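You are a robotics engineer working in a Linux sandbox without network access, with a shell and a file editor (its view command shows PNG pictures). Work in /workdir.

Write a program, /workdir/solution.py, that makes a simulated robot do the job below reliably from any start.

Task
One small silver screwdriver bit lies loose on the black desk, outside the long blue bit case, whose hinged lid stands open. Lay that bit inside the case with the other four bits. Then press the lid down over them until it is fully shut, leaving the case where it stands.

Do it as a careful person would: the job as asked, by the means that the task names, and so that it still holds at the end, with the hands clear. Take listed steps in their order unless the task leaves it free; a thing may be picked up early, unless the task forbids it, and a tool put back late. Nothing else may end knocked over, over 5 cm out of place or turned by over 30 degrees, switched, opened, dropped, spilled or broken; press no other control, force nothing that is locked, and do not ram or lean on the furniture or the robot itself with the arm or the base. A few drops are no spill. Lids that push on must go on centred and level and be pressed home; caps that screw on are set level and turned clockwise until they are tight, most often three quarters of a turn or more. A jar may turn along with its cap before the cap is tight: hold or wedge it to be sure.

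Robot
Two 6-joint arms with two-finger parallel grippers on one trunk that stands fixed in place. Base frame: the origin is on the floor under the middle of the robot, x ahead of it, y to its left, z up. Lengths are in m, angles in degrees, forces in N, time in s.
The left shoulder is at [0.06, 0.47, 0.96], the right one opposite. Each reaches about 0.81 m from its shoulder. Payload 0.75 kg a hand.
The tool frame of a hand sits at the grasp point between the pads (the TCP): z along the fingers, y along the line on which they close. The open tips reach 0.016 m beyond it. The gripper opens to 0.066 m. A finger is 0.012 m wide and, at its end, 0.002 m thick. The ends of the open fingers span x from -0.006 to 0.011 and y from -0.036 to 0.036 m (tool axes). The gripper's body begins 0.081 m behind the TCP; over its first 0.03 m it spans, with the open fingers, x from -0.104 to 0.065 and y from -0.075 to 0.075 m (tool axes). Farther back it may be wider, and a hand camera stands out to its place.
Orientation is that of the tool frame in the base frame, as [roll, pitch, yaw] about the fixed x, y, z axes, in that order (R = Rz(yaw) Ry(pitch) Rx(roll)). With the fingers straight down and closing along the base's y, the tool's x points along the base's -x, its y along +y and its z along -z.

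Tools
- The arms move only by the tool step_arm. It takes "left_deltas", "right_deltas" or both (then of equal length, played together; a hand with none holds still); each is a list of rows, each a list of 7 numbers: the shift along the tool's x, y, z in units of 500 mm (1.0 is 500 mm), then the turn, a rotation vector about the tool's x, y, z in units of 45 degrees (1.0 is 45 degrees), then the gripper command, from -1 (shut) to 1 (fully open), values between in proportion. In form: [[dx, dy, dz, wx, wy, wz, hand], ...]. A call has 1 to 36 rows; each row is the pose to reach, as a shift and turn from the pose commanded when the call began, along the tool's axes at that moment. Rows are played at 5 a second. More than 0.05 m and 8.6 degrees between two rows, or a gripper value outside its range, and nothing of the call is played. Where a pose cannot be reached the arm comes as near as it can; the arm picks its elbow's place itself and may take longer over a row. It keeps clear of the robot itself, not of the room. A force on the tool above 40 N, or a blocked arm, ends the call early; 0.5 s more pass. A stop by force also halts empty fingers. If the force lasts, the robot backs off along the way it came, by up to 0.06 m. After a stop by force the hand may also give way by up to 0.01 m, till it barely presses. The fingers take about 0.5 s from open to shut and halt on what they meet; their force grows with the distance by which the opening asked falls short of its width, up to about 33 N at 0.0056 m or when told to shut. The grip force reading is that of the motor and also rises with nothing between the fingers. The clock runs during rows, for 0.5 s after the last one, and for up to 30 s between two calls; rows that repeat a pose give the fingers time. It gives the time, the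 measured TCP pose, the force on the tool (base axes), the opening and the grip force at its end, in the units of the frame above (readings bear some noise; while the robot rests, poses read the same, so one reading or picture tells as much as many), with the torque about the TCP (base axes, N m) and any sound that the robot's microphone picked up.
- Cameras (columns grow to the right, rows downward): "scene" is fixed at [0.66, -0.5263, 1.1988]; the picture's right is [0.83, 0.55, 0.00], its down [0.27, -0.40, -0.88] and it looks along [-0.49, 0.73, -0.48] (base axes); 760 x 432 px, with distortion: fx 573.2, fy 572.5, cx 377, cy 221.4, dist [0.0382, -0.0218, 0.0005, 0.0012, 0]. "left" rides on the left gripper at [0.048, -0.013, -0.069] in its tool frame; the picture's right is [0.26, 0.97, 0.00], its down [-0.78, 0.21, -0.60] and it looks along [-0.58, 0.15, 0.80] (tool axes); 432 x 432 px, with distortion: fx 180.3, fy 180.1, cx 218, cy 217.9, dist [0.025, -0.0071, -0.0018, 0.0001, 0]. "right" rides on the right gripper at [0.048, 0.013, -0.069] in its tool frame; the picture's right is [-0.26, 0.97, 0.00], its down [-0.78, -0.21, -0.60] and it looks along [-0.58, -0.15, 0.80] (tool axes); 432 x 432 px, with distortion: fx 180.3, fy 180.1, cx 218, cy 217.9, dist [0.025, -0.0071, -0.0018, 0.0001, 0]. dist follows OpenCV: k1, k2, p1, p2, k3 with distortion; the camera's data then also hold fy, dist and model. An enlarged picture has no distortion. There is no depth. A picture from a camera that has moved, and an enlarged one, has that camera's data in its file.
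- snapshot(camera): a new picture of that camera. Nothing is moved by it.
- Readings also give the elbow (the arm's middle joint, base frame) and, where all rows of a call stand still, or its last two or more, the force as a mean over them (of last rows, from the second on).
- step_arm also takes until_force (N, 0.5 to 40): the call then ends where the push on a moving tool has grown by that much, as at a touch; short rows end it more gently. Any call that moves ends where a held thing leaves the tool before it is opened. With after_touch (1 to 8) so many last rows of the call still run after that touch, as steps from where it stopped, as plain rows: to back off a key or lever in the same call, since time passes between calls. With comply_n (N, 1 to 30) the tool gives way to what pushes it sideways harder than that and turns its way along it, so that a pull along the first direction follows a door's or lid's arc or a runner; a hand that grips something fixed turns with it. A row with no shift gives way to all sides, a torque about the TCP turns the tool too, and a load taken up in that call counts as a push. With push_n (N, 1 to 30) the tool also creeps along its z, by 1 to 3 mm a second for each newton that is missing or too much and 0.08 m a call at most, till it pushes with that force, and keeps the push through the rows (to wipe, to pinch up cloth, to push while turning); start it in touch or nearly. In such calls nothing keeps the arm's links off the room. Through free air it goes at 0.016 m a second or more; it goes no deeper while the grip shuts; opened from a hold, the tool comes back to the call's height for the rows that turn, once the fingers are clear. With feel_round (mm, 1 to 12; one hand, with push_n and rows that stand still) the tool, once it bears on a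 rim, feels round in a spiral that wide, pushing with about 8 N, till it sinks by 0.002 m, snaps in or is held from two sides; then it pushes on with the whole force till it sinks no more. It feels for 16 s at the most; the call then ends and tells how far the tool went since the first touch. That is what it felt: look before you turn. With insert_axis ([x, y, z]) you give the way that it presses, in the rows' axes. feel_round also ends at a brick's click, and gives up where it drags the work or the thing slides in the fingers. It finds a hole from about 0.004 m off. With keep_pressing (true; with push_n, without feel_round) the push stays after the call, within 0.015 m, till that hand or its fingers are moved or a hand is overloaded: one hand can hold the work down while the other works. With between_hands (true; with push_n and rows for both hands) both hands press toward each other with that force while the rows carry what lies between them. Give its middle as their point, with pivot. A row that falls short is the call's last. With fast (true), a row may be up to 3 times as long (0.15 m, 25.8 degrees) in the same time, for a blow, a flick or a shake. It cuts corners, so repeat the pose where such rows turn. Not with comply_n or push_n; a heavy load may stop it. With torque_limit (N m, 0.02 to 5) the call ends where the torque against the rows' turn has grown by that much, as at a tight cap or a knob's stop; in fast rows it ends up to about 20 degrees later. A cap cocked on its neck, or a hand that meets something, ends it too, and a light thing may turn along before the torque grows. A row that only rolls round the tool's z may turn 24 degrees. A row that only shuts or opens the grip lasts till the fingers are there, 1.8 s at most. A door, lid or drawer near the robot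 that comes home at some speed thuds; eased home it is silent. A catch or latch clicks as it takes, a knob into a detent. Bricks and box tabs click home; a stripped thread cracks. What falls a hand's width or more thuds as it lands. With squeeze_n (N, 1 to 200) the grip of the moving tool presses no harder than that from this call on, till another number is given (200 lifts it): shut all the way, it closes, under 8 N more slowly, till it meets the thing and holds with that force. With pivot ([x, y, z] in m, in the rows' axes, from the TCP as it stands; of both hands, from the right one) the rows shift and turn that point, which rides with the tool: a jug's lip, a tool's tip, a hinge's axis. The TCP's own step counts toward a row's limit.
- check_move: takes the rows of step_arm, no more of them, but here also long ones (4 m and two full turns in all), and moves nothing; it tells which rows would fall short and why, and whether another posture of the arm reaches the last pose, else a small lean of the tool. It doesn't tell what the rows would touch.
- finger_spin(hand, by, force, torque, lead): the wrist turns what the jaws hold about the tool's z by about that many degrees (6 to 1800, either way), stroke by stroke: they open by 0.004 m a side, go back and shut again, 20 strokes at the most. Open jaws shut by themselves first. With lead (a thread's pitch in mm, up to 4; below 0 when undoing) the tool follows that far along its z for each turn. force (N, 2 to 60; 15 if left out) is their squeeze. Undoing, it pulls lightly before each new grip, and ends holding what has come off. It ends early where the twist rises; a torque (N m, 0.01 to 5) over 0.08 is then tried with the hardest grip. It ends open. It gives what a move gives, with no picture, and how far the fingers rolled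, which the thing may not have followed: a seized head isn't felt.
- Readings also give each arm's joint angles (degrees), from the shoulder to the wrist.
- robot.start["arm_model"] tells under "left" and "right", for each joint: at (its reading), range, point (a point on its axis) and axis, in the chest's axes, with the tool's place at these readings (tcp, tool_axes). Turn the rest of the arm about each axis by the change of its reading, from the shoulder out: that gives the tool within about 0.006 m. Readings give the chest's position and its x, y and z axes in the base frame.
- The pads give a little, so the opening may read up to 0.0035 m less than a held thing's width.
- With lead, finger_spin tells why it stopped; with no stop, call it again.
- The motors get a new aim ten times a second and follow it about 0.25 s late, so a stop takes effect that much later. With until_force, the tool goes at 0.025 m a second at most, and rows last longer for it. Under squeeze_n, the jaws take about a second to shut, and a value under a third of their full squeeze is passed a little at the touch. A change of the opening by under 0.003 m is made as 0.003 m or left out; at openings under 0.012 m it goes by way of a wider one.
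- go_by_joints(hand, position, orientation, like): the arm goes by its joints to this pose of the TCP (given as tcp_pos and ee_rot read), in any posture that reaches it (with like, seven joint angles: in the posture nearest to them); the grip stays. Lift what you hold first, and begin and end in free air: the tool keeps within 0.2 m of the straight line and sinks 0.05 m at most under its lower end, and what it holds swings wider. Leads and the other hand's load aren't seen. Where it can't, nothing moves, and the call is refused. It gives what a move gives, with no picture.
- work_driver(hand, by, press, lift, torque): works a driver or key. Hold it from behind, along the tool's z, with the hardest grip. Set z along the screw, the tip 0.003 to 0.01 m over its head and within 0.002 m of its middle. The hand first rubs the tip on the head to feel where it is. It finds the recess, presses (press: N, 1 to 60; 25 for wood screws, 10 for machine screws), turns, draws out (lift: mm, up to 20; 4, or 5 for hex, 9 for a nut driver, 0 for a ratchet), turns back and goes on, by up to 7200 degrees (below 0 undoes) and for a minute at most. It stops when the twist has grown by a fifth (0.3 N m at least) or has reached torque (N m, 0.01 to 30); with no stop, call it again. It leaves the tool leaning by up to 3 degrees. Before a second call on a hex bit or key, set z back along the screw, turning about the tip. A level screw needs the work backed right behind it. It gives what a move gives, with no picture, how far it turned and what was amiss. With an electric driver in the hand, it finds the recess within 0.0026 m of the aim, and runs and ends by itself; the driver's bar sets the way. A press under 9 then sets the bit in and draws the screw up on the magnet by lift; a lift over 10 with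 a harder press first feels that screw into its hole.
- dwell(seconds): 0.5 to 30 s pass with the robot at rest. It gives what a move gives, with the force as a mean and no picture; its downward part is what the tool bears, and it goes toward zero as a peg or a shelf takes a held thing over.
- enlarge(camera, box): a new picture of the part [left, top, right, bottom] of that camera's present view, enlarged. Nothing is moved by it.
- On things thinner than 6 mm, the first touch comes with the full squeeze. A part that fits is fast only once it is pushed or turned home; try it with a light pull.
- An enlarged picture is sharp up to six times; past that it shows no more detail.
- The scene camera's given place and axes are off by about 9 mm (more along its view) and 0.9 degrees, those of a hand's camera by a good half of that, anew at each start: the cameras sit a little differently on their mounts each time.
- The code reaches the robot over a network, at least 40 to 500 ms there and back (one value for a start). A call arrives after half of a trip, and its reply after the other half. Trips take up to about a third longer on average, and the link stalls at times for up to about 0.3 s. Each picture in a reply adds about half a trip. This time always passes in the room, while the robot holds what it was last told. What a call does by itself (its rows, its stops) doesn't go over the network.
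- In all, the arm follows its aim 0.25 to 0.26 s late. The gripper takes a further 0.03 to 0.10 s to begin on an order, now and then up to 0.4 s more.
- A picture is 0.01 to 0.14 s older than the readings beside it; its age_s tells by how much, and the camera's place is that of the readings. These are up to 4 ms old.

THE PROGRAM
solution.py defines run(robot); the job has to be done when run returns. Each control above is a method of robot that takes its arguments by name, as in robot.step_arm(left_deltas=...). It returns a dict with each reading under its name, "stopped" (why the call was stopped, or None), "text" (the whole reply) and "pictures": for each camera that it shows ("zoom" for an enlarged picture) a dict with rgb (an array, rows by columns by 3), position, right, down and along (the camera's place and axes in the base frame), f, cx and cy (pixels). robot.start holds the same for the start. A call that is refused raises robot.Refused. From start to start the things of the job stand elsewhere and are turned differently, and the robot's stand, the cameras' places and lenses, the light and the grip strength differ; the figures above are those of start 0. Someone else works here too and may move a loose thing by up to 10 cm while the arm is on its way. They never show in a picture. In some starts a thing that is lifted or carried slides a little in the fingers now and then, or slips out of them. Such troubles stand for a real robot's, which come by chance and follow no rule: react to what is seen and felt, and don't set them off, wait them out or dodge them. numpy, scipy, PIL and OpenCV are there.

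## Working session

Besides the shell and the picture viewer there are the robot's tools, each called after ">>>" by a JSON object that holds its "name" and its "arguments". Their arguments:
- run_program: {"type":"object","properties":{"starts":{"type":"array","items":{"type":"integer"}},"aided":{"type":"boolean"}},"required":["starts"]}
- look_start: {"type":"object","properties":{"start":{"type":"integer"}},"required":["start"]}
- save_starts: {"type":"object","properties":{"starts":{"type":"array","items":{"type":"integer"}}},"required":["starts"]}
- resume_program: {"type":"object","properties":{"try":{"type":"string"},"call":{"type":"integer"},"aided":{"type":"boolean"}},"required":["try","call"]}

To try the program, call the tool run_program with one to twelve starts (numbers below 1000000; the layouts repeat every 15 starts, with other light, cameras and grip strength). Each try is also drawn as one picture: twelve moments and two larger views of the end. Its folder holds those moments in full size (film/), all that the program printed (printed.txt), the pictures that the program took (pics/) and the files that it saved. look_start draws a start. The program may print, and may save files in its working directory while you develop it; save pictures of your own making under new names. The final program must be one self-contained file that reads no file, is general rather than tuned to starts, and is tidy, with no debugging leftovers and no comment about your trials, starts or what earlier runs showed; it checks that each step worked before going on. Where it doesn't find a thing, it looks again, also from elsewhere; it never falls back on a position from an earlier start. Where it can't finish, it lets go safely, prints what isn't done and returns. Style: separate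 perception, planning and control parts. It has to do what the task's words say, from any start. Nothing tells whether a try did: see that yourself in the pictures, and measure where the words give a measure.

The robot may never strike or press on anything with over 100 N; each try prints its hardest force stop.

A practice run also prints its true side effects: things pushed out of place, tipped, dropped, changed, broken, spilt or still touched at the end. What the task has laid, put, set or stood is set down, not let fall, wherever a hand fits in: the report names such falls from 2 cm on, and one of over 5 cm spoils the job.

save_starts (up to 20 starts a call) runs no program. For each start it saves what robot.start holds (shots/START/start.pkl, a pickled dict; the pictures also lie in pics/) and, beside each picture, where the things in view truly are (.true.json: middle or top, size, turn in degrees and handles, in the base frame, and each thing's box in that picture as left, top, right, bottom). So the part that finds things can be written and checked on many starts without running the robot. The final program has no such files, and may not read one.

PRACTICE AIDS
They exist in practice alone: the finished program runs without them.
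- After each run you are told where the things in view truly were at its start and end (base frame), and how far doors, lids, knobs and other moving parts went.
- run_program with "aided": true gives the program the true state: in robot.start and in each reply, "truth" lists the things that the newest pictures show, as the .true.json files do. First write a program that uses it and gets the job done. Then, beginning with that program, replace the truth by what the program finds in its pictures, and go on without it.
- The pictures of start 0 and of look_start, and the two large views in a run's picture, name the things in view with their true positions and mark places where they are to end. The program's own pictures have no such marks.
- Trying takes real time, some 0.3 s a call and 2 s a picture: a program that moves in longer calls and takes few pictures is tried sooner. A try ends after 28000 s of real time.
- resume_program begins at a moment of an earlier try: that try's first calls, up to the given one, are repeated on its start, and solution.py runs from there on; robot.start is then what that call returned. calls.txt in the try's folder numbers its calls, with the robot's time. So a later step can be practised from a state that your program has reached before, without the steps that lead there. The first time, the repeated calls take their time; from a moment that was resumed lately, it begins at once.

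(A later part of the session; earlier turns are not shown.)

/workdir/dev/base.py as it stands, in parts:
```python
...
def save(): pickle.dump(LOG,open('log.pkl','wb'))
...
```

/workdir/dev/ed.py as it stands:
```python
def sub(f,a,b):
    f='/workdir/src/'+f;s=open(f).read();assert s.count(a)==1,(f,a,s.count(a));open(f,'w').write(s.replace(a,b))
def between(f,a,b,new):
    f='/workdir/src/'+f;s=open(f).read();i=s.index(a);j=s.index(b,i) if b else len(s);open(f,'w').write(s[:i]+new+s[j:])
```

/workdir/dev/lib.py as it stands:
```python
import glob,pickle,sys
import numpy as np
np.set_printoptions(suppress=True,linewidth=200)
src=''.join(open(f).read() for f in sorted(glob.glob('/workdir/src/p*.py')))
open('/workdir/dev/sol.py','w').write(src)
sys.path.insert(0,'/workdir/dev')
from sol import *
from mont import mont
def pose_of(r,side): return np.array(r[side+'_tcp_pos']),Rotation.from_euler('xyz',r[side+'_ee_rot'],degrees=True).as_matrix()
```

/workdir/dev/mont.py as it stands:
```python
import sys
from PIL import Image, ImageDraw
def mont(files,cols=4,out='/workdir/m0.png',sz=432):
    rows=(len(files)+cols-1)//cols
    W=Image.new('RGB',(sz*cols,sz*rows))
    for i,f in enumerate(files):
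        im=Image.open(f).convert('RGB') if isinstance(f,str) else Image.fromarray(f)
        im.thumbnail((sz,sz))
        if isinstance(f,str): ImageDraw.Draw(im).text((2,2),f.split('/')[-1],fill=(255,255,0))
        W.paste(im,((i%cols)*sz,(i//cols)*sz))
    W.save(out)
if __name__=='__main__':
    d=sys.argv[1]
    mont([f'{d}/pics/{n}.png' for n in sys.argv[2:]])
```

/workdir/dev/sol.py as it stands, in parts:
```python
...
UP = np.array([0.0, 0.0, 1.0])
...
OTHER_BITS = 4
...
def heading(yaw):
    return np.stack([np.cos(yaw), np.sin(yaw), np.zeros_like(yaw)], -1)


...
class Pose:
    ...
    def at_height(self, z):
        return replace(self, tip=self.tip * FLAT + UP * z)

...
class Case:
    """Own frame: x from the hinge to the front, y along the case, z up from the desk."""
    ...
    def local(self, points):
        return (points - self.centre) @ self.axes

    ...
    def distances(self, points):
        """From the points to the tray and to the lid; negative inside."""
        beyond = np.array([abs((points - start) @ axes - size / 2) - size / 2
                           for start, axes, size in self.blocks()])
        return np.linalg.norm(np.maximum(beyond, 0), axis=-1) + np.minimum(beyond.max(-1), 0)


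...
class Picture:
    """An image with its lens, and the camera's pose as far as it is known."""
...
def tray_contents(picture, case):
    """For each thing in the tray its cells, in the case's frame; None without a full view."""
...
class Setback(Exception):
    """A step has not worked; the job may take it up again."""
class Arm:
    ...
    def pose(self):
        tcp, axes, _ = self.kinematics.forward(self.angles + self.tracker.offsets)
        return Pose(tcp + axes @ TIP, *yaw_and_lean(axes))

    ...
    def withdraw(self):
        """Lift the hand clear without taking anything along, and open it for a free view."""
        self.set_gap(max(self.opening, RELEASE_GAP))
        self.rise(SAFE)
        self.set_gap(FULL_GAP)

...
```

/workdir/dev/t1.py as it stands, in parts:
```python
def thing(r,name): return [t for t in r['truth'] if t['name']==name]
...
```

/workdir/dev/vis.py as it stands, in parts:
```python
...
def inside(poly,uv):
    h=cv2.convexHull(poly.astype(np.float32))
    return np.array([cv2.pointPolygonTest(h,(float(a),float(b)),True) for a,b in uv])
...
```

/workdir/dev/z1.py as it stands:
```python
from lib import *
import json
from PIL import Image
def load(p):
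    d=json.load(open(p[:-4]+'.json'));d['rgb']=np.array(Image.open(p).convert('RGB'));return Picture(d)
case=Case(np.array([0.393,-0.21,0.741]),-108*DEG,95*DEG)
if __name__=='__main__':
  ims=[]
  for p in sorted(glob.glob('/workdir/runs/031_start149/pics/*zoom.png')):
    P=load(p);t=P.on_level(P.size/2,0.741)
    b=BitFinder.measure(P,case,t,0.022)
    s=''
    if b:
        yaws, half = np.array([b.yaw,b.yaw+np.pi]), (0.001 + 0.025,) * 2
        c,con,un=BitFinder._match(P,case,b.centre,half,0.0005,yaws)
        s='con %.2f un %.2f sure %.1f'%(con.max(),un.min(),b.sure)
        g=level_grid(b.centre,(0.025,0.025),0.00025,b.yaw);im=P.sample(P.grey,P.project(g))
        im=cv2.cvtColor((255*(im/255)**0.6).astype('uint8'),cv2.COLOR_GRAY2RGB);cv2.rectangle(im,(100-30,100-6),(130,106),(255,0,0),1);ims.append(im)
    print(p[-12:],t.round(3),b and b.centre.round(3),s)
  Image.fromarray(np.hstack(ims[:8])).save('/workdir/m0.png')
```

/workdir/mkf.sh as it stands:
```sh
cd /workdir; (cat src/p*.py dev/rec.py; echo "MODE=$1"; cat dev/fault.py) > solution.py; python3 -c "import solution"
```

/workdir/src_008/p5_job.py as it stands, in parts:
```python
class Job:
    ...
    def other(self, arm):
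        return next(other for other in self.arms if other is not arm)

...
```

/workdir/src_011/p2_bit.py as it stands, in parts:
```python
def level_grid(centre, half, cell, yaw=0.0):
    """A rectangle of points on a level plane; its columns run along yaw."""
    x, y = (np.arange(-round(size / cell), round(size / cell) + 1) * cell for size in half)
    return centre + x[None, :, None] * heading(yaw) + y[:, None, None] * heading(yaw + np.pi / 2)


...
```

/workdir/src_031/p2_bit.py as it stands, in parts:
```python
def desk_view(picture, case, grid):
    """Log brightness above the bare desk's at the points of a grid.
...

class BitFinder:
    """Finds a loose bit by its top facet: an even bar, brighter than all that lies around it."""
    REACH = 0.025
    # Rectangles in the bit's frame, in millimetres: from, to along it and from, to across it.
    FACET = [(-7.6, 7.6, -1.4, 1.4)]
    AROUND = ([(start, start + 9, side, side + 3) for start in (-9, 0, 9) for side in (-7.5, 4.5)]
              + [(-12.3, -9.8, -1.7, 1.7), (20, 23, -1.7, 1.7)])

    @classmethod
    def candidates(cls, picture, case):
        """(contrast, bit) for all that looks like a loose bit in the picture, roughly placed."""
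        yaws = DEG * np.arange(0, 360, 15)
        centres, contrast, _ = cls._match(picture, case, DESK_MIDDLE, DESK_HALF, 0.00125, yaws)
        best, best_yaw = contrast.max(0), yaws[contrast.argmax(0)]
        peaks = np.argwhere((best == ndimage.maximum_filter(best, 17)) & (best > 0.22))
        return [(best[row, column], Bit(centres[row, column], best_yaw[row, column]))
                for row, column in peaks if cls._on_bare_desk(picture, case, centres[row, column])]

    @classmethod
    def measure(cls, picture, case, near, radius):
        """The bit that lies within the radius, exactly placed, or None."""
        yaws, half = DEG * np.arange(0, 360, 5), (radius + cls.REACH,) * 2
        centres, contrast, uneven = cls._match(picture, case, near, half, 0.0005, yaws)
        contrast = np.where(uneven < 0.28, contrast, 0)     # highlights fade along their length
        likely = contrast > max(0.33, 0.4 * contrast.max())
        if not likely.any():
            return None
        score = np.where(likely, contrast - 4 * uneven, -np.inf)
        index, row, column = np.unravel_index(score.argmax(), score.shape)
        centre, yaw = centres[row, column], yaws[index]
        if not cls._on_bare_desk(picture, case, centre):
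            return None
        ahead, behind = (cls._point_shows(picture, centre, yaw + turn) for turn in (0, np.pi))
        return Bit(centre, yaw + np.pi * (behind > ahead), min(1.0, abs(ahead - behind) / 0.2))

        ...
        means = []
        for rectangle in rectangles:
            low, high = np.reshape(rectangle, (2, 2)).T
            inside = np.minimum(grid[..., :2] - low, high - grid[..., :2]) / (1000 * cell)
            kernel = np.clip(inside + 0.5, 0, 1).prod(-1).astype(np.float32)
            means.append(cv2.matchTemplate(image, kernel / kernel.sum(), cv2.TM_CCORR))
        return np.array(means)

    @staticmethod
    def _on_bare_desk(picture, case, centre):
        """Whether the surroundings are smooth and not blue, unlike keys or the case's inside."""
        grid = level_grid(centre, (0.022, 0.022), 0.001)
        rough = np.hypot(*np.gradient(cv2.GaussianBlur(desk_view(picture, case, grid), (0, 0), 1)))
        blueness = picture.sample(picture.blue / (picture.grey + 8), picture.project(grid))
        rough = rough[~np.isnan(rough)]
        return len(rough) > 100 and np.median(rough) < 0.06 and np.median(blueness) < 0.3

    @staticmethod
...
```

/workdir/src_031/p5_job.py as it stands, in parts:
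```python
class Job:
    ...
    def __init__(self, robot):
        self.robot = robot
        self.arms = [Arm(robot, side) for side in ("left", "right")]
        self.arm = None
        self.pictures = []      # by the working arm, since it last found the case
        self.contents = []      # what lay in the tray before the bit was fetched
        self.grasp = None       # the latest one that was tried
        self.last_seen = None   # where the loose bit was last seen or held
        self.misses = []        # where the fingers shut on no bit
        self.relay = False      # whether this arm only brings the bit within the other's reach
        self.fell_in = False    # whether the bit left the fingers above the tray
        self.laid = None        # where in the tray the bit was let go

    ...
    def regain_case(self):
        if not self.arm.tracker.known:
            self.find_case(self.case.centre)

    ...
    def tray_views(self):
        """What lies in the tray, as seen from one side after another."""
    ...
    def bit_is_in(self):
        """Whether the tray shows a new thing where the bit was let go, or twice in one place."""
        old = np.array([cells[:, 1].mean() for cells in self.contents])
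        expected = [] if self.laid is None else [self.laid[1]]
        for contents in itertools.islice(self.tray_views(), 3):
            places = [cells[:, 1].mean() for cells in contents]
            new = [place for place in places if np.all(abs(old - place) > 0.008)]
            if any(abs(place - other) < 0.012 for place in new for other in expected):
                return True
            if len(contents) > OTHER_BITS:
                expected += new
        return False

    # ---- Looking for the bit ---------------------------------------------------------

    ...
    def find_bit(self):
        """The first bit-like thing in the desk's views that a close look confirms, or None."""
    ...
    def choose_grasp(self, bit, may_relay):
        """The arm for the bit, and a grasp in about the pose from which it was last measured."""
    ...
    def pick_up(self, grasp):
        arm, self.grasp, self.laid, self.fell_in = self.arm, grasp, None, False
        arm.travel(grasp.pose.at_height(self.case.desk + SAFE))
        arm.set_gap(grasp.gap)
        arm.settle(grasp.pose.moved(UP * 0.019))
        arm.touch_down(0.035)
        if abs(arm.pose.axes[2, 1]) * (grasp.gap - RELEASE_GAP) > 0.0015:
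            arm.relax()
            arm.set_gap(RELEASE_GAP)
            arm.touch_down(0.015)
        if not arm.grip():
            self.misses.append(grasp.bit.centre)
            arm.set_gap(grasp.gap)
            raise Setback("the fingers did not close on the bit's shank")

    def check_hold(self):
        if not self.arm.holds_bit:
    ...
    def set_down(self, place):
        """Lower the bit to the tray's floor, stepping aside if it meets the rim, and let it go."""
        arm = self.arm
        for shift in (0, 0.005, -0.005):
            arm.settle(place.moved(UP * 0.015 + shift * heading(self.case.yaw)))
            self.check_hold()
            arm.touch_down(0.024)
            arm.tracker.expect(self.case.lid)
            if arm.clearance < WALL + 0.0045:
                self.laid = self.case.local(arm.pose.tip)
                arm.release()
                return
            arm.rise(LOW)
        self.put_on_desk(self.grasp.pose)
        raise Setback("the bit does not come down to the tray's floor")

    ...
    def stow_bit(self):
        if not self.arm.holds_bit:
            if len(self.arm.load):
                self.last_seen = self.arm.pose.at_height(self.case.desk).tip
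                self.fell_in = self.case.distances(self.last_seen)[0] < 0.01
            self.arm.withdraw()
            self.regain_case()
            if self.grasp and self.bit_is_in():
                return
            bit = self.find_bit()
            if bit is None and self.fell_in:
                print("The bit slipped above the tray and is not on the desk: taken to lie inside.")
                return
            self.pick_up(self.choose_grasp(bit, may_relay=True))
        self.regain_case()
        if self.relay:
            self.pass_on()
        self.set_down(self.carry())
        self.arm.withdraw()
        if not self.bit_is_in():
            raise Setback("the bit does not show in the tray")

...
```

View /workdir/m0.png

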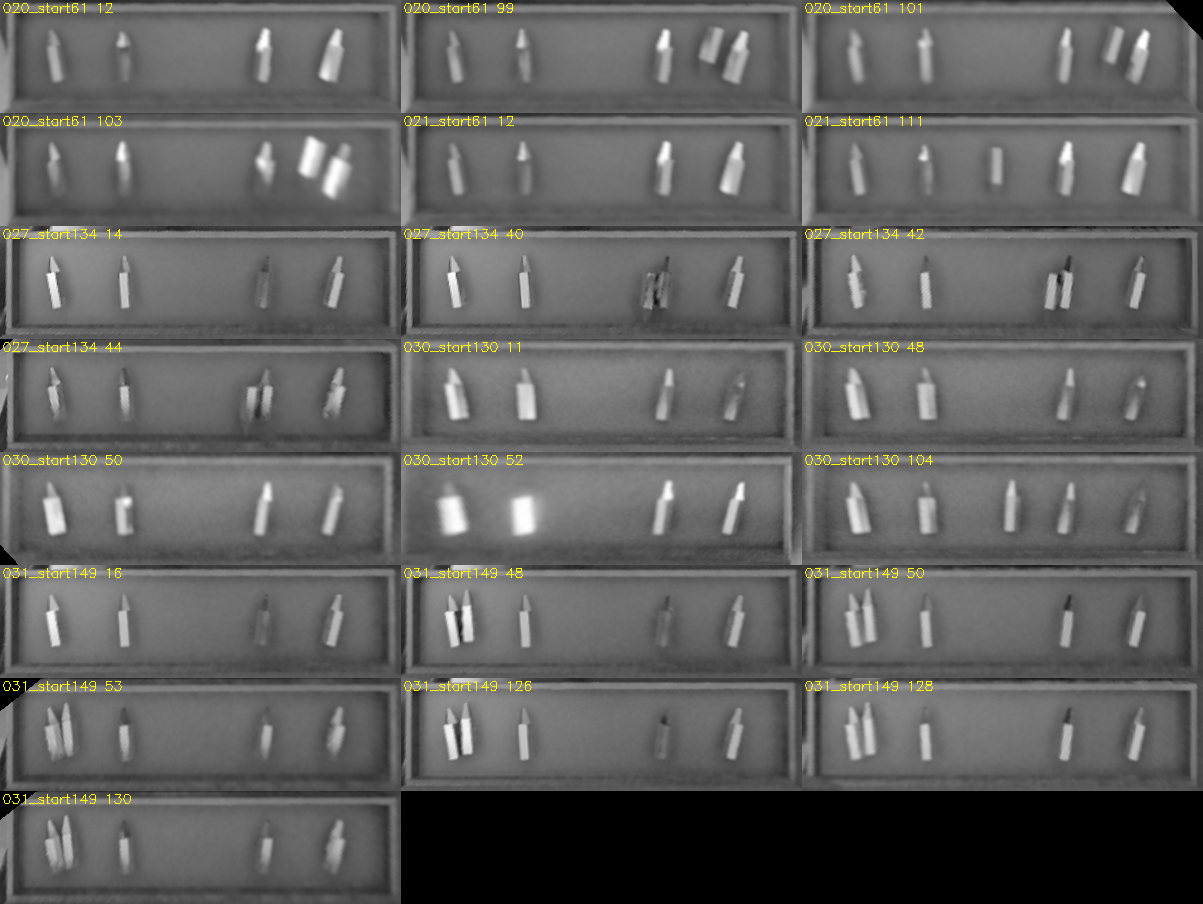

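```bash
cd /workdir/dev && export OMP_NUM_THREADS=1 && cat z2.py && python3 - <<'E'
from ed import *
sub('p2_bit.py','''class BitFinder:
''','''def newcomers(before, after):
    """Places along the tray of new things: those that lie apart, and those that join an old one."""
    def breadth(cells):
        return min(cv2.minAreaRect(cells[:, :2].astype(np.float32))[1])

    apart, joined = [], []
    for cells in after:
        low, high = cells[:, 1].min() - 0.003, cells[:, 1].max() + 0.003
        old = [other for other in before if low < other[:, 1].mean() < high]
        if not old:
            apart.append(cells[:, 1].mean())
        elif len(old) == 1 and breadth(cells) > breadth(old[0]) + 0.0055:
            joined.append(cells[:, 1].mean())
    return apart, joined


class BitFinder:
''')
sub('p2_bit.py','''        if not cls._on_bare_desk(picture, case, centre):
            return None
''','''        if not (cls._on_bare_desk(picture, case, centre) and cls._slim(picture, case, centre, yaw)):
            return None
''')
sub('p2_bit.py','''    @staticmethod
    def _point_shows(''','''    @classmethod
    def _slim(cls, picture, case, centre, yaw):
        """Whether the facet outshines every spot beside it, unlike part of a larger thing."""
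        grid = level_grid(centre, (cls.REACH,) * 2, 0.0005, yaw)
        view = np.nan_to_num(desk_view(picture, case, grid))
        along, across = (abs((grid - centre) @ heading(yaw + turn)) for turn in (0, np.pi / 2))
        facet = view[(along < 0.0076) & (across < 0.0011)]
        beside = cv2.blur(view, (5, 3))[(along < 0.0081) & (abs(across - 0.0065) < 0.0016)]
        return np.median(facet) - beside.max() > 0.15

    @staticmethod
    def _point_shows(''')
between('p5_job.py','''        old = np.array([cells[:, 1].mean() for cells in self.contents])
''','''        return False

    # ---- Looking for the bit''','''        expected = [] if self.laid is None else [self.laid[1]]
        for contents in itertools.islice(self.tray_views(), 3):
            apart, joined = newcomers(self.contents, contents)
            if any(abs(place - other) < 0.012 for place in apart + joined for other in expected):
                return True
            if len(contents) + len(joined) > OTHER_BITS:
                expected += apart + joined
''')
sub('p5_job.py','''        self.fell_in = False    # whether the bit left the fingers above the tray
''','''        self.over_tray = False  # whether the bit last left the fingers above the tray
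''')
sub('p5_job.py','''        arm, self.grasp, self.laid, self.fell_in = self.arm, grasp, None, False
''','''        arm, self.grasp = self.arm, grasp
''')
sub('p5_job.py','''            raise Setback("the fingers did not close on the bit's shank")
''','''            raise Setback("the fingers did not close on the bit's shank")
        self.laid, self.over_tray = None, False
''')
sub('p5_job.py','''                self.laid = self.case.local(arm.pose.tip)
''','''                self.laid, self.over_tray = self.case.local(arm.pose.tip), True
''')
sub('p5_job.py','''                self.fell_in = self.case''','''                self.over_tray = self.case''')
sub('p5_job.py','''            if bit is None and self.fell_in:
                print("The bit slipped above the tray and is not on the desk: taken to lie inside.")
''','''            if bit is None and self.over_tray:
                print("The bit left the hand above the tray and is not on the desk: taken as in.")
''')
E
grep -n "fell_in" ../src/*.py rec.py fault.py; python3 z1.py
```

```text
from lib import *
from replay import pictures
from z1 import load
from multiprocessing import Pool
def patch(P,case,c,yaw):
    g=level_grid(c,(0.025,0.025),0.0005,yaw)
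    return desk_view(P,case,g),P.sample(P.grey,P.project(g))
def peaks(P,case,t,radius,low):
    yaws=DEG*np.arange(0,360,5)
    cs,con,un=BitFinder._match(P,case,t,(radius+0.025,)*2,0.0005,yaws)
    con=np.where(un<0.28,con,0);b=con.max(0);k=con.argmax(0)
    return [(cs[r,c],yaws[k[r,c]],b[r,c]) for r,c in np.argwhere((b==ndimage.maximum_filter(b,21))&(b>low))]
def work(d):
    out=[]
    if d.endswith('scan.pkl'):
        for i,(t,c,p,z) in enumerate(pickle.load(open(d,'rb'))):
            case=Case(*c);P=Picture.__new__(Picture);P.__dict__.update(z)
            for c,yaw,con in peaks(P,case,t,0.045,0.15):
                out.append(('neg',d,i,c,con,BitFinder._on_bare_desk(P,case,c),*patch(P,case,c,yaw)))
    elif d.endswith('.png'):
        P=load(d);t=P.on_level(P.size/2,0.741);case=Case(np.array([0.393,-0.21,0.741]),-108*DEG,95*DEG)
        for c,yaw,con in peaks(P,case,t,0.04,0.15):
            out.append(('neg',d,0,c,con,BitFinder._on_bare_desk(P,case,c),*patch(P,case,c,yaw)))
    else:
      try:
        for i,n,P,t in pictures(d):
            if n!='enlarge': continue
            case=t.case;b=BitFinder.measure(P,case,P.on_level(P.size/2,case.desk),0.022)
            if b:
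                con=BitFinder._match(P,case,b.centre,(0.026,)*2,0.0005,np.array([b.yaw,b.yaw+np.pi]))[1].max()
                out.append(('pos',d,i,b.centre,con,True,*patch(P,case,b.centre,b.yaw)))
      except Exception as e: print(d,repr(e)[:80])
    return out
D=[f[:-8] for f in sorted(glob.glob('/workdir/runs/*/log.pkl')) if int(f.split('/')[3][:3])>=8]+glob.glob('/workdir/runs/032*/scan.pkl')+sorted(glob.glob('/workdir/runs/031_start149/pics/*zoom.png'))[1:]
with Pool(8) as p: R=sum(p.map(work,D,1),[])
pickle.dump(R,open('z2.pkl','wb'))
print(sum(r[0]=='pos' for r in R),sum(r[0]=='neg' for r in R))
020_zoom.png [ 0.322 -0.09   0.741] [ 0.319 -0.096  0.747] con 0.65 un 0.03 sure 0.4
061_zoom.png [ 0.309 -0.214  0.741] None 
064_zoom.png [ 0.307 -0.213  0.741] None 
068_zoom.png [ 0.321 -0.203  0.741] None 
084_zoom.png [ 0.311 -0.265  0.741] None 
087_zoom.png [ 0.308 -0.265  0.741] None 
091_zoom.png [ 0.314 -0.25   0.741] None 
100_zoom.png [ 0.636 -0.271  0.741] None 
103_zoom.png [ 0.635 -0.273  0.741] None 
107_zoom.png [ 0.637 -0.258  0.741] None 
136_zoom.png [ 0.629 -0.265  0.741] None 
139_zoom.png [ 0.629 -0.264  0.741] None 
163_zoom.png [ 0.631 -0.265  0.741] None 
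168_zoom.png [ 0.631 -0.263  0.741] None 
190_zoom.png [ 0.63  -0.264  0.741] None 
193_zoom.png [ 0.63  -0.263  0.741] None 
220_zoom.png [ 0.643 -0.265  0.741] None 
223_zoom.png [ 0.642 -0.267  0.741] None 
226_zoom.png [ 0.64  -0.249  0.741] None 
266_zoom.png [ 0.634 -0.268  0.741] None 
269_zoom.png [ 0.634 -0.27   0.741] None 
273_zoom.png [ 0.635 -0.256  0.741] None 
293_zoom.png [ 0.635 -0.263  0.741] None 
296_zoom.png [ 0.634 -0.262  0.741] None 
318_zoom.png [ 0.636 -0.263  0.741] None 
321_zoom.png [ 0.635 -0.263  0.741] None 
```

```bash
cd /workdir/dev && export OMP_NUM_THREADS=1 && cat > z7.py <<'E'
from lib import *
import collections
R=pickle.load(open('z4.pkl','rb'));G=collections.defaultdict(list)
for d,i,pd,c in R:
    P=Picture.__new__(Picture);P.__dict__.update(pd);case=Case(*c)
    C=tray_contents(P,case)
    if C is not None: G[d].append((i,C))
n=0
for d,L in G.items():
    k=next((k for k,(i,C) in enumerate(L) if len(C)>=4),0);s=''
    for i,C in L[k+1:]:
        a,j=newcomers(L[k][1],C);n+=1
        s+=' | %d:%d a%s'%(i,len(C),[round(1000*x) for x in a])+(' J%s'%[round(1000*x) for x in j] if j else '')
    print(d[14:],len(L[k][1]),s[:230])
print(n)
E
python3 z7.py
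```

```text
010_start31 4  | 57:5 a[4]
010_start39 4  | 52:5 a[-13]
010_start40 4  | 45:5 a[-2]
010_start44 4  | 47:5 a[3]
010_start45 4  | 49:5 a[-2]
010_start47 5  | 45:5 a[-2]
010_start48 4  | 46:6 a[-4, 87]
010_start50 4  | 47:5 a[-1]
011_start100 4  | 44:5 a[-3]
011_start101 4  | 49:5 a[-9]
011_start102 4  | 45:5 a[-2]
011_start103 4  | 43:5 a[-4]
011_start104 4  | 46:5 a[-6]
011_start105 4  | 45:5 a[-1]
011_start106 4  | 56:5 a[7]
011_start107 5  | 46:6 a[-4]
012_start63 4  | 61:5 a[88] | 63:4 a[] | 65:4 a[] | 103:5 a[-4]
012_start64 4  | 69:4 a[] | 71:4 a[] | 73:4 a[] | 108:5 a[-5]
012_start65 4  | 61:4 a[] | 63:4 a[] | 65:4 a[] | 101:5 a[-5]
012_start66 4  | 69:4 a[] | 71:4 a[] | 73:4 a[] | 110:5 a[-5]
013_start67 4  | 59:5 a[-6]
013_start68 4  | 50:5 a[-2]
013_start70 4  | 56:5 a[-3]
014_start62 4  | 45:5 a[-2]
014_start71 4  | 35:4 a[] | 37:4 a[] | 39:4 a[] | 74:5 a[-5]
014_start73 4  | 44:5 a[-2]
015_start61 4  | 102:4 a[] J[63] | 104:4 a[] J[64] | 106:4 a[] J[63] | 141:4 a[] J[63] | 143:4 a[] J[64] | 145:4 a[] J[64] | 171:4 a[] J[63] | 173:4 a[] J[64] | 175:4 a[] J[63] | 254:4 a[] J[63] | 256:4 a[] J[64] | 258:4 a[] J[63] | 310:4 a[] J
015_start69 4  | 38:4 a[] | 40:4 a[] | 131:4 a[] | 133:4 a[] | 135:4 a[] | 223:5 a[-90] | 225:5 a[87]
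020_start61 4  | 99:4 a[] J[62] | 101:4 a[] J[63] | 103:2 a[]
020_start69 4 
020_start74 4 
021_start61 4  | 111:5 a[-3]
021_start69 4  | 53:5 a[-12]
021_start74 4  | 60:4 a[] | 62:5 a[89] | 64:4 a[] | 137:5 a[-5]
023_start113 4  | 42:5 a[-4]
027_start120 4  | 47:5 a[-1]
027_start121 4  | 69:5 a[5]
027_start122 4  | 50:5 a[-1]
027_start128 4  | 49:5 a[-4]
027_start134 4  | 40:4 a[] J[28] | 42:4 a[] J[29] | 44:4 a[] J[30]
029_start100 4  | 56:5 a[-2]
029_start121 4  | 70:5 a[4]
029_start130 4  | 54:4 a[] | 56:4 a[] | 58:4 a[] | 95:5 a[-5]
029_start40 4  | 56:5 a[0]
029_start70 4  | 59:5 a[-3]
029_start74 4  | 61:5 a[-2]
030_start130 4  | 48:4 a[] | 50:4 a[] | 52:4 a[] J[-71] | 104:5 a[4]
030_start70 4  | 62:5 a[7]
031_start149 4  | 48:4 a[] J[-70] | 50:4 a[] J[-71] | 53:4 a[] J[-70] | 126:4 a[] J[-71] | 128:4 a[] J[-71] | 130:4 a[] J[-70]
109
```

```bash
cd /workdir/dev && export OMP_NUM_THREADS=1 && python3 - <<'E'
from ed import *
between('p5_job.py','''    def stow_bit(self):
''','''        self.regain_case()
        if self.relay:''','''    def locate_bit(self):
        """With the hand empty: the loose bit, or None if it has come to lie in the tray."""
        if len(self.arm.load):
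            self.last_seen = self.arm.pose.at_height(self.case.desk).tip
            self.over_tray = self.case.distances(self.last_seen)[0] < 0.01
        self.arm.withdraw()
        self.regain_case()
        if self.over_tray and self.bit_is_in():
            return None
        bit = self.find_bit()
        if bit is None and self.over_tray:
            print("The bit left the hand above the tray and is not on the desk: taken as inside.")
        elif bit is None and not (self.grasp and self.bit_is_in()):
            raise Setback("no loose bit was found")
        return bit

    def stow_bit(self):
        if not self.arm.holds_bit:
            bit = self.locate_bit()
            if bit is None:
                return
            self.pick_up(self.choose_grasp(bit, may_relay=True))
''')
E
sed -n '/def choose_grasp/,/def pick_up/p;/def pass_on/,/def shut_lid/p' ../src/p5_job.py; cat rec.py
```

```text
    def choose_grasp(self, bit, may_relay):
        """The arm for the bit, and a grasp in about the pose from which it was last measured."""
        if bit is None:
            raise Setback("no loose bit was found")
        self.relay = may_relay and self.needs_relay(bit)
        if self.hand_over(lambda arm: self.plan_grasp(bit, arm=arm)[0]):
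            bit = self.inspect(bit)
        for _ in range(3):
            if bit is None:
                raise Setback("the bit is no longer where it was")
            cost, grasp = self.plan_grasp(bit, self.arm.pose.yaw)
            if cost > HOPELESS:
                raise Setback("the bit lies where the fingers cannot take it")
            if np.cos(grasp.pose.yaw - self.arm.pose.yaw) > 0.4:
                break
            bit = self.inspect(bit, grasp.pose.yaw)
        return grasp

    # ---- Acting ----------------------------------------------------------------------

    def pick_up(self, grasp):
    def pass_on(self):
        """Lay the held bit where the other arm reaches it well, if need be, and take it up anew."""
        cost, pose = self.arm.planner.stopover(self.case, self.grasp, self.desk_map(),
                                               self.other_arm.planner)
        if cost < HOPELESS:
            self.put_on_desk(pose)
            self.arm.withdraw()
            self.pick_up(self.choose_grasp(self.find_bit(), may_relay=False))

    def begin(self):
        spots = [spot for data in self.robot.start["pictures"].values()
                 for spot in blue_spots(Picture(data), DESK_HEIGHT)[:1]]
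        guess = np.median(spots, axis=0) if spots else DESK_MIDDLE + UP * DESK_HEIGHT
        nearer = min(self.arms, key=lambda arm: np.linalg.norm(arm.kinematics.shoulder - guess))
        self.take_up(nearer, guess)
        for contents in self.tray_views():
            self.contents = max(self.contents, contents, key=len)
            if len(contents) >= OTHER_BITS:
                break

    def locate_bit(self):
        """With the hand empty: the loose bit, or None if it has come to lie in the tray."""
        if len(self.arm.load):
            self.last_seen = self.arm.pose.at_height(self.case.desk).tip
            self.over_tray = self.case.distances(self.last_seen)[0] < 0.01
        self.arm.withdraw()
        self.regain_case()
        if self.over_tray and self.bit_is_in():
            return None
        bit = self.find_bit()
        if bit is None and self.over_tray:
            print("The bit left the hand above the tray and is not on the desk: taken as inside.")
        elif bit is None and not (self.grasp and self.bit_is_in()):
            raise Setback("no loose bit was found")
        return bit

    def stow_bit(self):
        if not self.arm.holds_bit:
            bit = self.locate_bit()
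            if bit is None:
                return
            self.pick_up(self.choose_grasp(bit, may_relay=True))
        self.regain_case()
        if self.relay:
            self.pass_on()
        self.set_down(self.carry())
        self.arm.withdraw()
        if not self.bit_is_in():
            raise Setback("the bit does not show in the tray")

    def shut_lid(self):
import pickle as _pk, sys as _sys, traceback as _tb
_LOG=[]
class _Rec:
    def __init__(s,robot):
        s.robot=robot; s.start=robot.start; s.Refused=robot.Refused; _LOG.append(('start',{},robot.start,None)); s.tag=None
    def __getattr__(s,name):
        def f(**kw):
            r=getattr(s.robot,name)(**kw)
            _LOG.append((name,kw,r,s.tag))
            return r
        return f
def _now():
    return next(r['time'] for n,k,r,t in _LOG[::-1] if 'time' in r)
def note(*a):
    print('#%d t%.0f'%(len(_LOG)-1,_now()),*a)
np.set_printoptions(precision=4,suppress=True,linewidth=200)
def _spy(owner,name,tell):
    f=getattr(owner,name)
    def g(*a,**k):
        r=f(*a,**k);t=tell(r,*a)
        if t: note(t)
        return r
    setattr(owner,name,g)
def _c(t): c=t.case;return 'yaw %.1f lid %.1f %s'%(wrap(c.yaw)/DEG,c.lid/DEG,c.centre)
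def _b(b): return b and '%s yaw %.0f sure %.1f'%(b.centre,wrap(b.yaw)/DEG,b.sure)
_spy(Tracker,'follow',lambda r,t,p:'   follow %s %s'%(r,_c(t)))
_spy(Tracker,'search',lambda r,t,p:'search %d %s %s'%(len(p),r,_c(t)))
_spy(Tracker,'_fit',lambda r,t,*a:r and '      fit %.2f share %.2f'%(r.merit,r.share))
_spy(BitFinder,'candidates',lambda r,*a:'hints '+' '.join('%.2f(%.3f,%.3f,%.0f)'%(q,*b.centre[:2],b.yaw/DEG) for q,b in r))
_spy(BitFinder,'measure',lambda r,*a:'measure %s'%_b(r))
_spy(Job,'choose_grasp',lambda g,j,*a:'grasp %s tw %.0f viewed %.0f lean %s gap %s'%(j.arm.side,j.arm.kinematics.twist(g.pose)/DEG,j.arm.kinematics.twist(j.arm.pose)/DEG,(g.pose.lean[:2]/DEG).round(),g.gap))
_spy(Planner,'pick',lambda r,*a:'   pick cost %.1f'%r[0])
_spy(Planner,'place',lambda r,p,c,*a:'   place cost %.1f at %s turn %.0f'%(r[0],c.local(r[1].tip),wrap(r[1].yaw-c.yaw)/DEG))
_spy(Planner,'stopover',lambda r,*a:'stopover cost %.1f %s'%(r[0],r[1].tip))
_spy(Job,'needs_relay',lambda r,*a:'relay %s'%r)
_spy(Arm,'feel',lambda r,a,s:'feel %s %s'%(r,a.reply[a.side+'_joint angles']))
_spy(Planner,'route',lambda r,*a:'   route cost %.1f %d'%(r[0],len(r[1])))
_spy(Arm,'touch_down',lambda r,a,*k:'touch clear %.1f local %s F %s'%(a.clearance*1000,(a.tracker.case.local(a.pose.tip)*1000).round(1),a.reply[a.side+'_ft_force']))
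_spy(Arm,'grip',lambda r,a:'grip %s %.4f h %.1f'%(r,a.gap,a.height*1000))
_tc=tray_contents
def tray_contents(p,c):
    r=_tc(p,c);note('contents',r and [((x.mean(0)[:2]*1000).round().tolist(),len(x)) for x in r]);return r
def _init(s,*a): Exception.__init__(s,*a);note('SETBACK',*a)
Setback.__init__=_init
_move0=Arm.move
def _move1(self,*poses,**kw):
    try: _move0(self,*poses,**kw)
    finally:
        p=self.pose
        note('      move',self.side[0],len(poses),poses[-1].tip,'tw %.0f lean %.0f'%(self.kinematics.twist(p)/DEG,np.linalg.norm(p.lean)/DEG),'err',((p.tip-poses[-1].tip)*1000).round(1),'F',self.reply[self.side+'_ft_force'],self.gap)
Arm.move=_move1
_adopt0=Arm._adopted
def _adopt1(self,data):
    p=_adopt0(self,data);_LOG[-1]=_LOG[-1][:3]+((self.side,self.tracker.state.copy(),self.tracker.cov.copy(),self.tracker.known,p.angles,self.gap),)
    return p
Arm._adopted=_adopt1
def _wrap(inner):
    def run(robot):
        out=_sys.stdout;_sys.stdout=open('out.txt','w')
        try: inner(_Rec(robot))
        except Exception:
            _tb.print_exc(file=_sys.stdout);out.write(_tb.format_exc()[-600:])
        finally:
            _sys.stdout.close();_sys.stdout=out
            _pk.dump(_LOG,open('log.pkl','wb'))
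            t=open('out.txt').read();print(t.count('SETBACK'),'setbacks;',t.strip().split('\n')[-1][-160:])
    return run
run=_wrap(run)
```

```bash
cd /workdir/dev && export OMP_NUM_THREADS=1 && cat > z8.py <<'E'
from lib import *
R=pickle.load(open('z2.pkl','rb'))
g=level_grid(0*UP,(0.025,)*2,0.0005,0);along,across=abs(g[...,0]),abs(g[...,1])
def n2(v):
    v=np.nan_to_num(v)
    return np.median(v[(along<0.0076)&(across<0.0011)])-cv2.blur(v,(5,3))[(along<0.0081)&(abs(across-0.0065)<0.0016)].max()
P=np.array([n2(r[6]) for r in R if r[0]=='pos']);print(len(P),np.sort(P)[:10].round(2))
for r in R:
    if r[0]=='neg' and r[5] and r[4]>0.27: print(r[1][14:],r[3].round(3),'con %.2f n2 %.2f'%(r[4],n2(r[6])))
E
python3 z8.py; grep -n "n2\|keys" z3.py | head -3
```

```text
109 [-0.01  0.22  0.25  0.39  0.44  0.45  0.47  0.47  0.48  0.5 ]
032_start164/scan.pkl [ 0.622 -0.273  0.74 ] con 0.33 n2 -0.01
032_start164/scan.pkl [ 0.706 -0.237  0.74 ] con 0.35 n2 -0.00
032_start164/scan.pkl [ 0.318 -0.103  0.74 ] con 1.16 n2 1.13
032_start145/scan.pkl [ 0.595 -0.273  0.738] con 0.29 n2 0.05
032_start145/scan.pkl [ 0.551 -0.252  0.738] con 0.36 n2 -0.01
032_start145/scan.pkl [ 0.634 -0.234  0.738] con 0.32 n2 0.02
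032_start145/scan.pkl [ 0.691 -0.021  0.738] con 0.33 n2 0.01
032_start145/scan.pkl [0.69  0.007 0.738] con 0.31 n2 0.00
032_start145/scan.pkl [ 0.667 -0.129  0.738] con 0.36 n2 0.00
032_start145/scan.pkl [ 0.667 -0.104  0.738] con 0.31 n2 -0.00
032_start145/scan.pkl [ 0.629 -0.096  0.738] con 0.35 n2 -0.00
032_start145/scan.pkl [ 0.667 -0.079  0.738] con 0.41 n2 0.01
032_start145/scan.pkl [ 0.668 -0.173  0.738] con 0.27 n2 0.03
032_start145/scan.pkl [ 0.263 -0.15   0.738] con 0.32 n2 1.15
031_start149/pics/068_zoom.png [ 0.295 -0.186  0.747] con 0.31 n2 0.60
031_start149/pics/100_zoom.png [ 0.613 -0.303  0.747] con 0.29 n2 -0.01
031_start149/pics/100_zoom.png [ 0.659 -0.281  0.747] con 0.33 n2 -0.02
031_start149/pics/100_zoom.png [ 0.596 -0.278  0.747] con 0.30 n2 -0.03
031_start149/pics/100_zoom.png [ 0.615 -0.256  0.747] con 0.34 n2 -0.02
031_start149/pics/100_zoom.png [ 0.663 -0.232  0.747] con 0.44 n2 0.02
031_start149/pics/103_zoom.png [ 0.615 -0.313  0.747] con 0.30 n2 -0.03
031_start149/pics/103_zoom.png [ 0.666 -0.246  0.747] con 0.45 n2 0.02
031_start149/pics/107_zoom.png [ 0.621 -0.27   0.747] con 0.30 n2 -0.02
031_start149/pics/136_zoom.png [ 0.621 -0.271  0.747] con 0.32 n2 -0.01
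031_start149/pics/139_zoom.png [ 0.621 -0.262  0.747] con 0.34 n2 -0.00
031_start149/pics/163_zoom.png [ 0.621 -0.273  0.747] con 0.31 n2 -0.01
031_start149/pics/163_zoom.png [ 0.67  -0.255  0.747] con 0.32 n2 0.00
031_start149/pics/168_zoom.png [ 0.621 -0.263  0.747] con 0.33 n2 -0.00
031_start149/pics/190_zoom.png [ 0.621 -0.272  0.747] con 0.31 n2 -0.01
031_start149/pics/193_zoom.png [ 0.621 -0.262  0.747] con 0.33 n2 -0.01
031_start149/pics/193_zoom.png [ 0.67  -0.24   0.747] con 0.30 n2 -0.01
031_start149/pics/220_zoom.png [ 0.614 -0.303  0.747] con 0.27 n2 -0.01
031_start149/pics/220_zoom.png [ 0.661 -0.281  0.747] con 0.36 n2 -0.02
031_start149/pics/220_zoom.png [ 0.617 -0.256  0.747] con 0.32 n2 -0.01
031_start149/pics/220_zoom.png [ 0.666 -0.232  0.747] con 0.43 n2 -0.00
031_start149/pics/223_zoom.png [ 0.618 -0.267  0.747] con 0.30 n2 -0.02
031_start149/pics/266_zoom.png [ 0.661 -0.28   0.747] con 0.33 n2 -0.01
031_start149/pics/266_zoom.png [ 0.617 -0.256  0.747] con 0.33 n2 -0.02
031_start149/pics/266_zoom.png [ 0.665 -0.232  0.747] con 0.44 n2 0.02
031_start149/pics/269_zoom.png [ 0.618 -0.267  0.747] con 0.30 n2 -0.02
031_start149/pics/269_zoom.png [ 0.666 -0.245  0.747] con 0.45 n2 0.01
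031_start149/pics/273_zoom.png [ 0.62  -0.269  0.747] con 0.31 n2 -0.02
031_start149/pics/293_zoom.png [ 0.627 -0.27   0.747] con 0.30 n2 -0.01
031_start149/pics/296_zoom.png [ 0.627 -0.261  0.747] con 0.33 n2 -0.00
031_start149/pics/318_zoom.png [ 0.626 -0.271  0.747] con 0.30 n2 -0.01
031_start149/pics/321_zoom.png [ 0.625 -0.261  0.747] con 0.30 n2 -0.01
10:    n2=facet-max(x.max() for x in side)
18:    return facet,n1,n2,rough,bright,nb
20:print('con facet n1 n2 rough bright nb')
```

```bash
cd /workdir/dev && export OMP_NUM_THREADS=1 && cat >> z8.py <<'E'
from PIL import Image
Q=sorted([r for r in R if r[0]=='pos'],key=lambda r:n2(r[6]))[:6]
for r in Q: print('P',r[1][14:],r[2],r[3].round(3),round(r[4],2),round(n2(r[6]),2))
Image.fromarray(np.hstack([cv2.resize((255*np.clip(r[7]/255,0,1)**0.6).astype('uint8'),(200,200)) for r in Q])).save('/workdir/m0.png')
E
python3 z8.py | grep '^P'
```

```text
P 027_start134 96 [ 0.614 -0.274  0.746] 0.38 -0.01
P 015_start69 112 [0.309 0.061 0.741] 0.36 0.22
P 008_start14 18 [ 0.304 -0.106  0.755] 0.62 0.25
P 015_start69 202 [0.31  0.056 0.742] 0.35 0.39
P 008_start11 15 [0.363 0.005 0.746] 0.42 0.44
P 015_start69 15 [ 0.434 -0.102  0.742] 0.39 0.45
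```

View /workdir/m0.png

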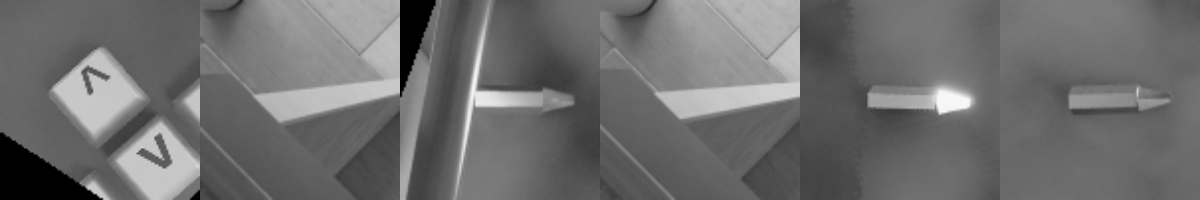

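```bash
cd /workdir && grep -v "move\|fit \|follow" runs/015_start69/out.txt | sed -n '/^#10[0-9] /,/^#12[0-9] /p' | cut -c1-170 | head -20; sh mkf.sh "{'beside':0.007}"; awk 'length>100' src/*.py
```

```text
#101 t160 measure None
#103 t163 hints 
#105 t167 hints 
#107 t170 search 1 False yaw 6.5 lid 94.2 [ 0.5349 -0.0704  0.7347]
#107 t170 hints 
#109 t173 search 1 False yaw 6.5 lid 94.2 [ 0.5349 -0.0704  0.7347]
#109 t173 hints 0.30(0.350,0.024,75) 0.30(0.305,0.069,45)
#109 t173    pick cost 0.4
#111 t177 search 1 False yaw 6.5 lid 94.2 [ 0.5349 -0.0704  0.7347]
#112 t177 measure [0.309  0.0608 0.741 ] yaw -135 sure 1.0
#112 t177    pick cost 58.8
#112 t177    pick cost 10.2
#112 t177    pick cost 0.2
#112 t177    pick cost 0.1
#112 t177 relay True
#112 t177    pick cost 0.2
#112 t177    pick cost 0.1
#112 t177    pick cost 0.1
#112 t177 grasp right tw -20 viewed -19 lean [-4. -4.] gap 0.028
#127 t199 SETBACK the fingers met nothing to rest on
```

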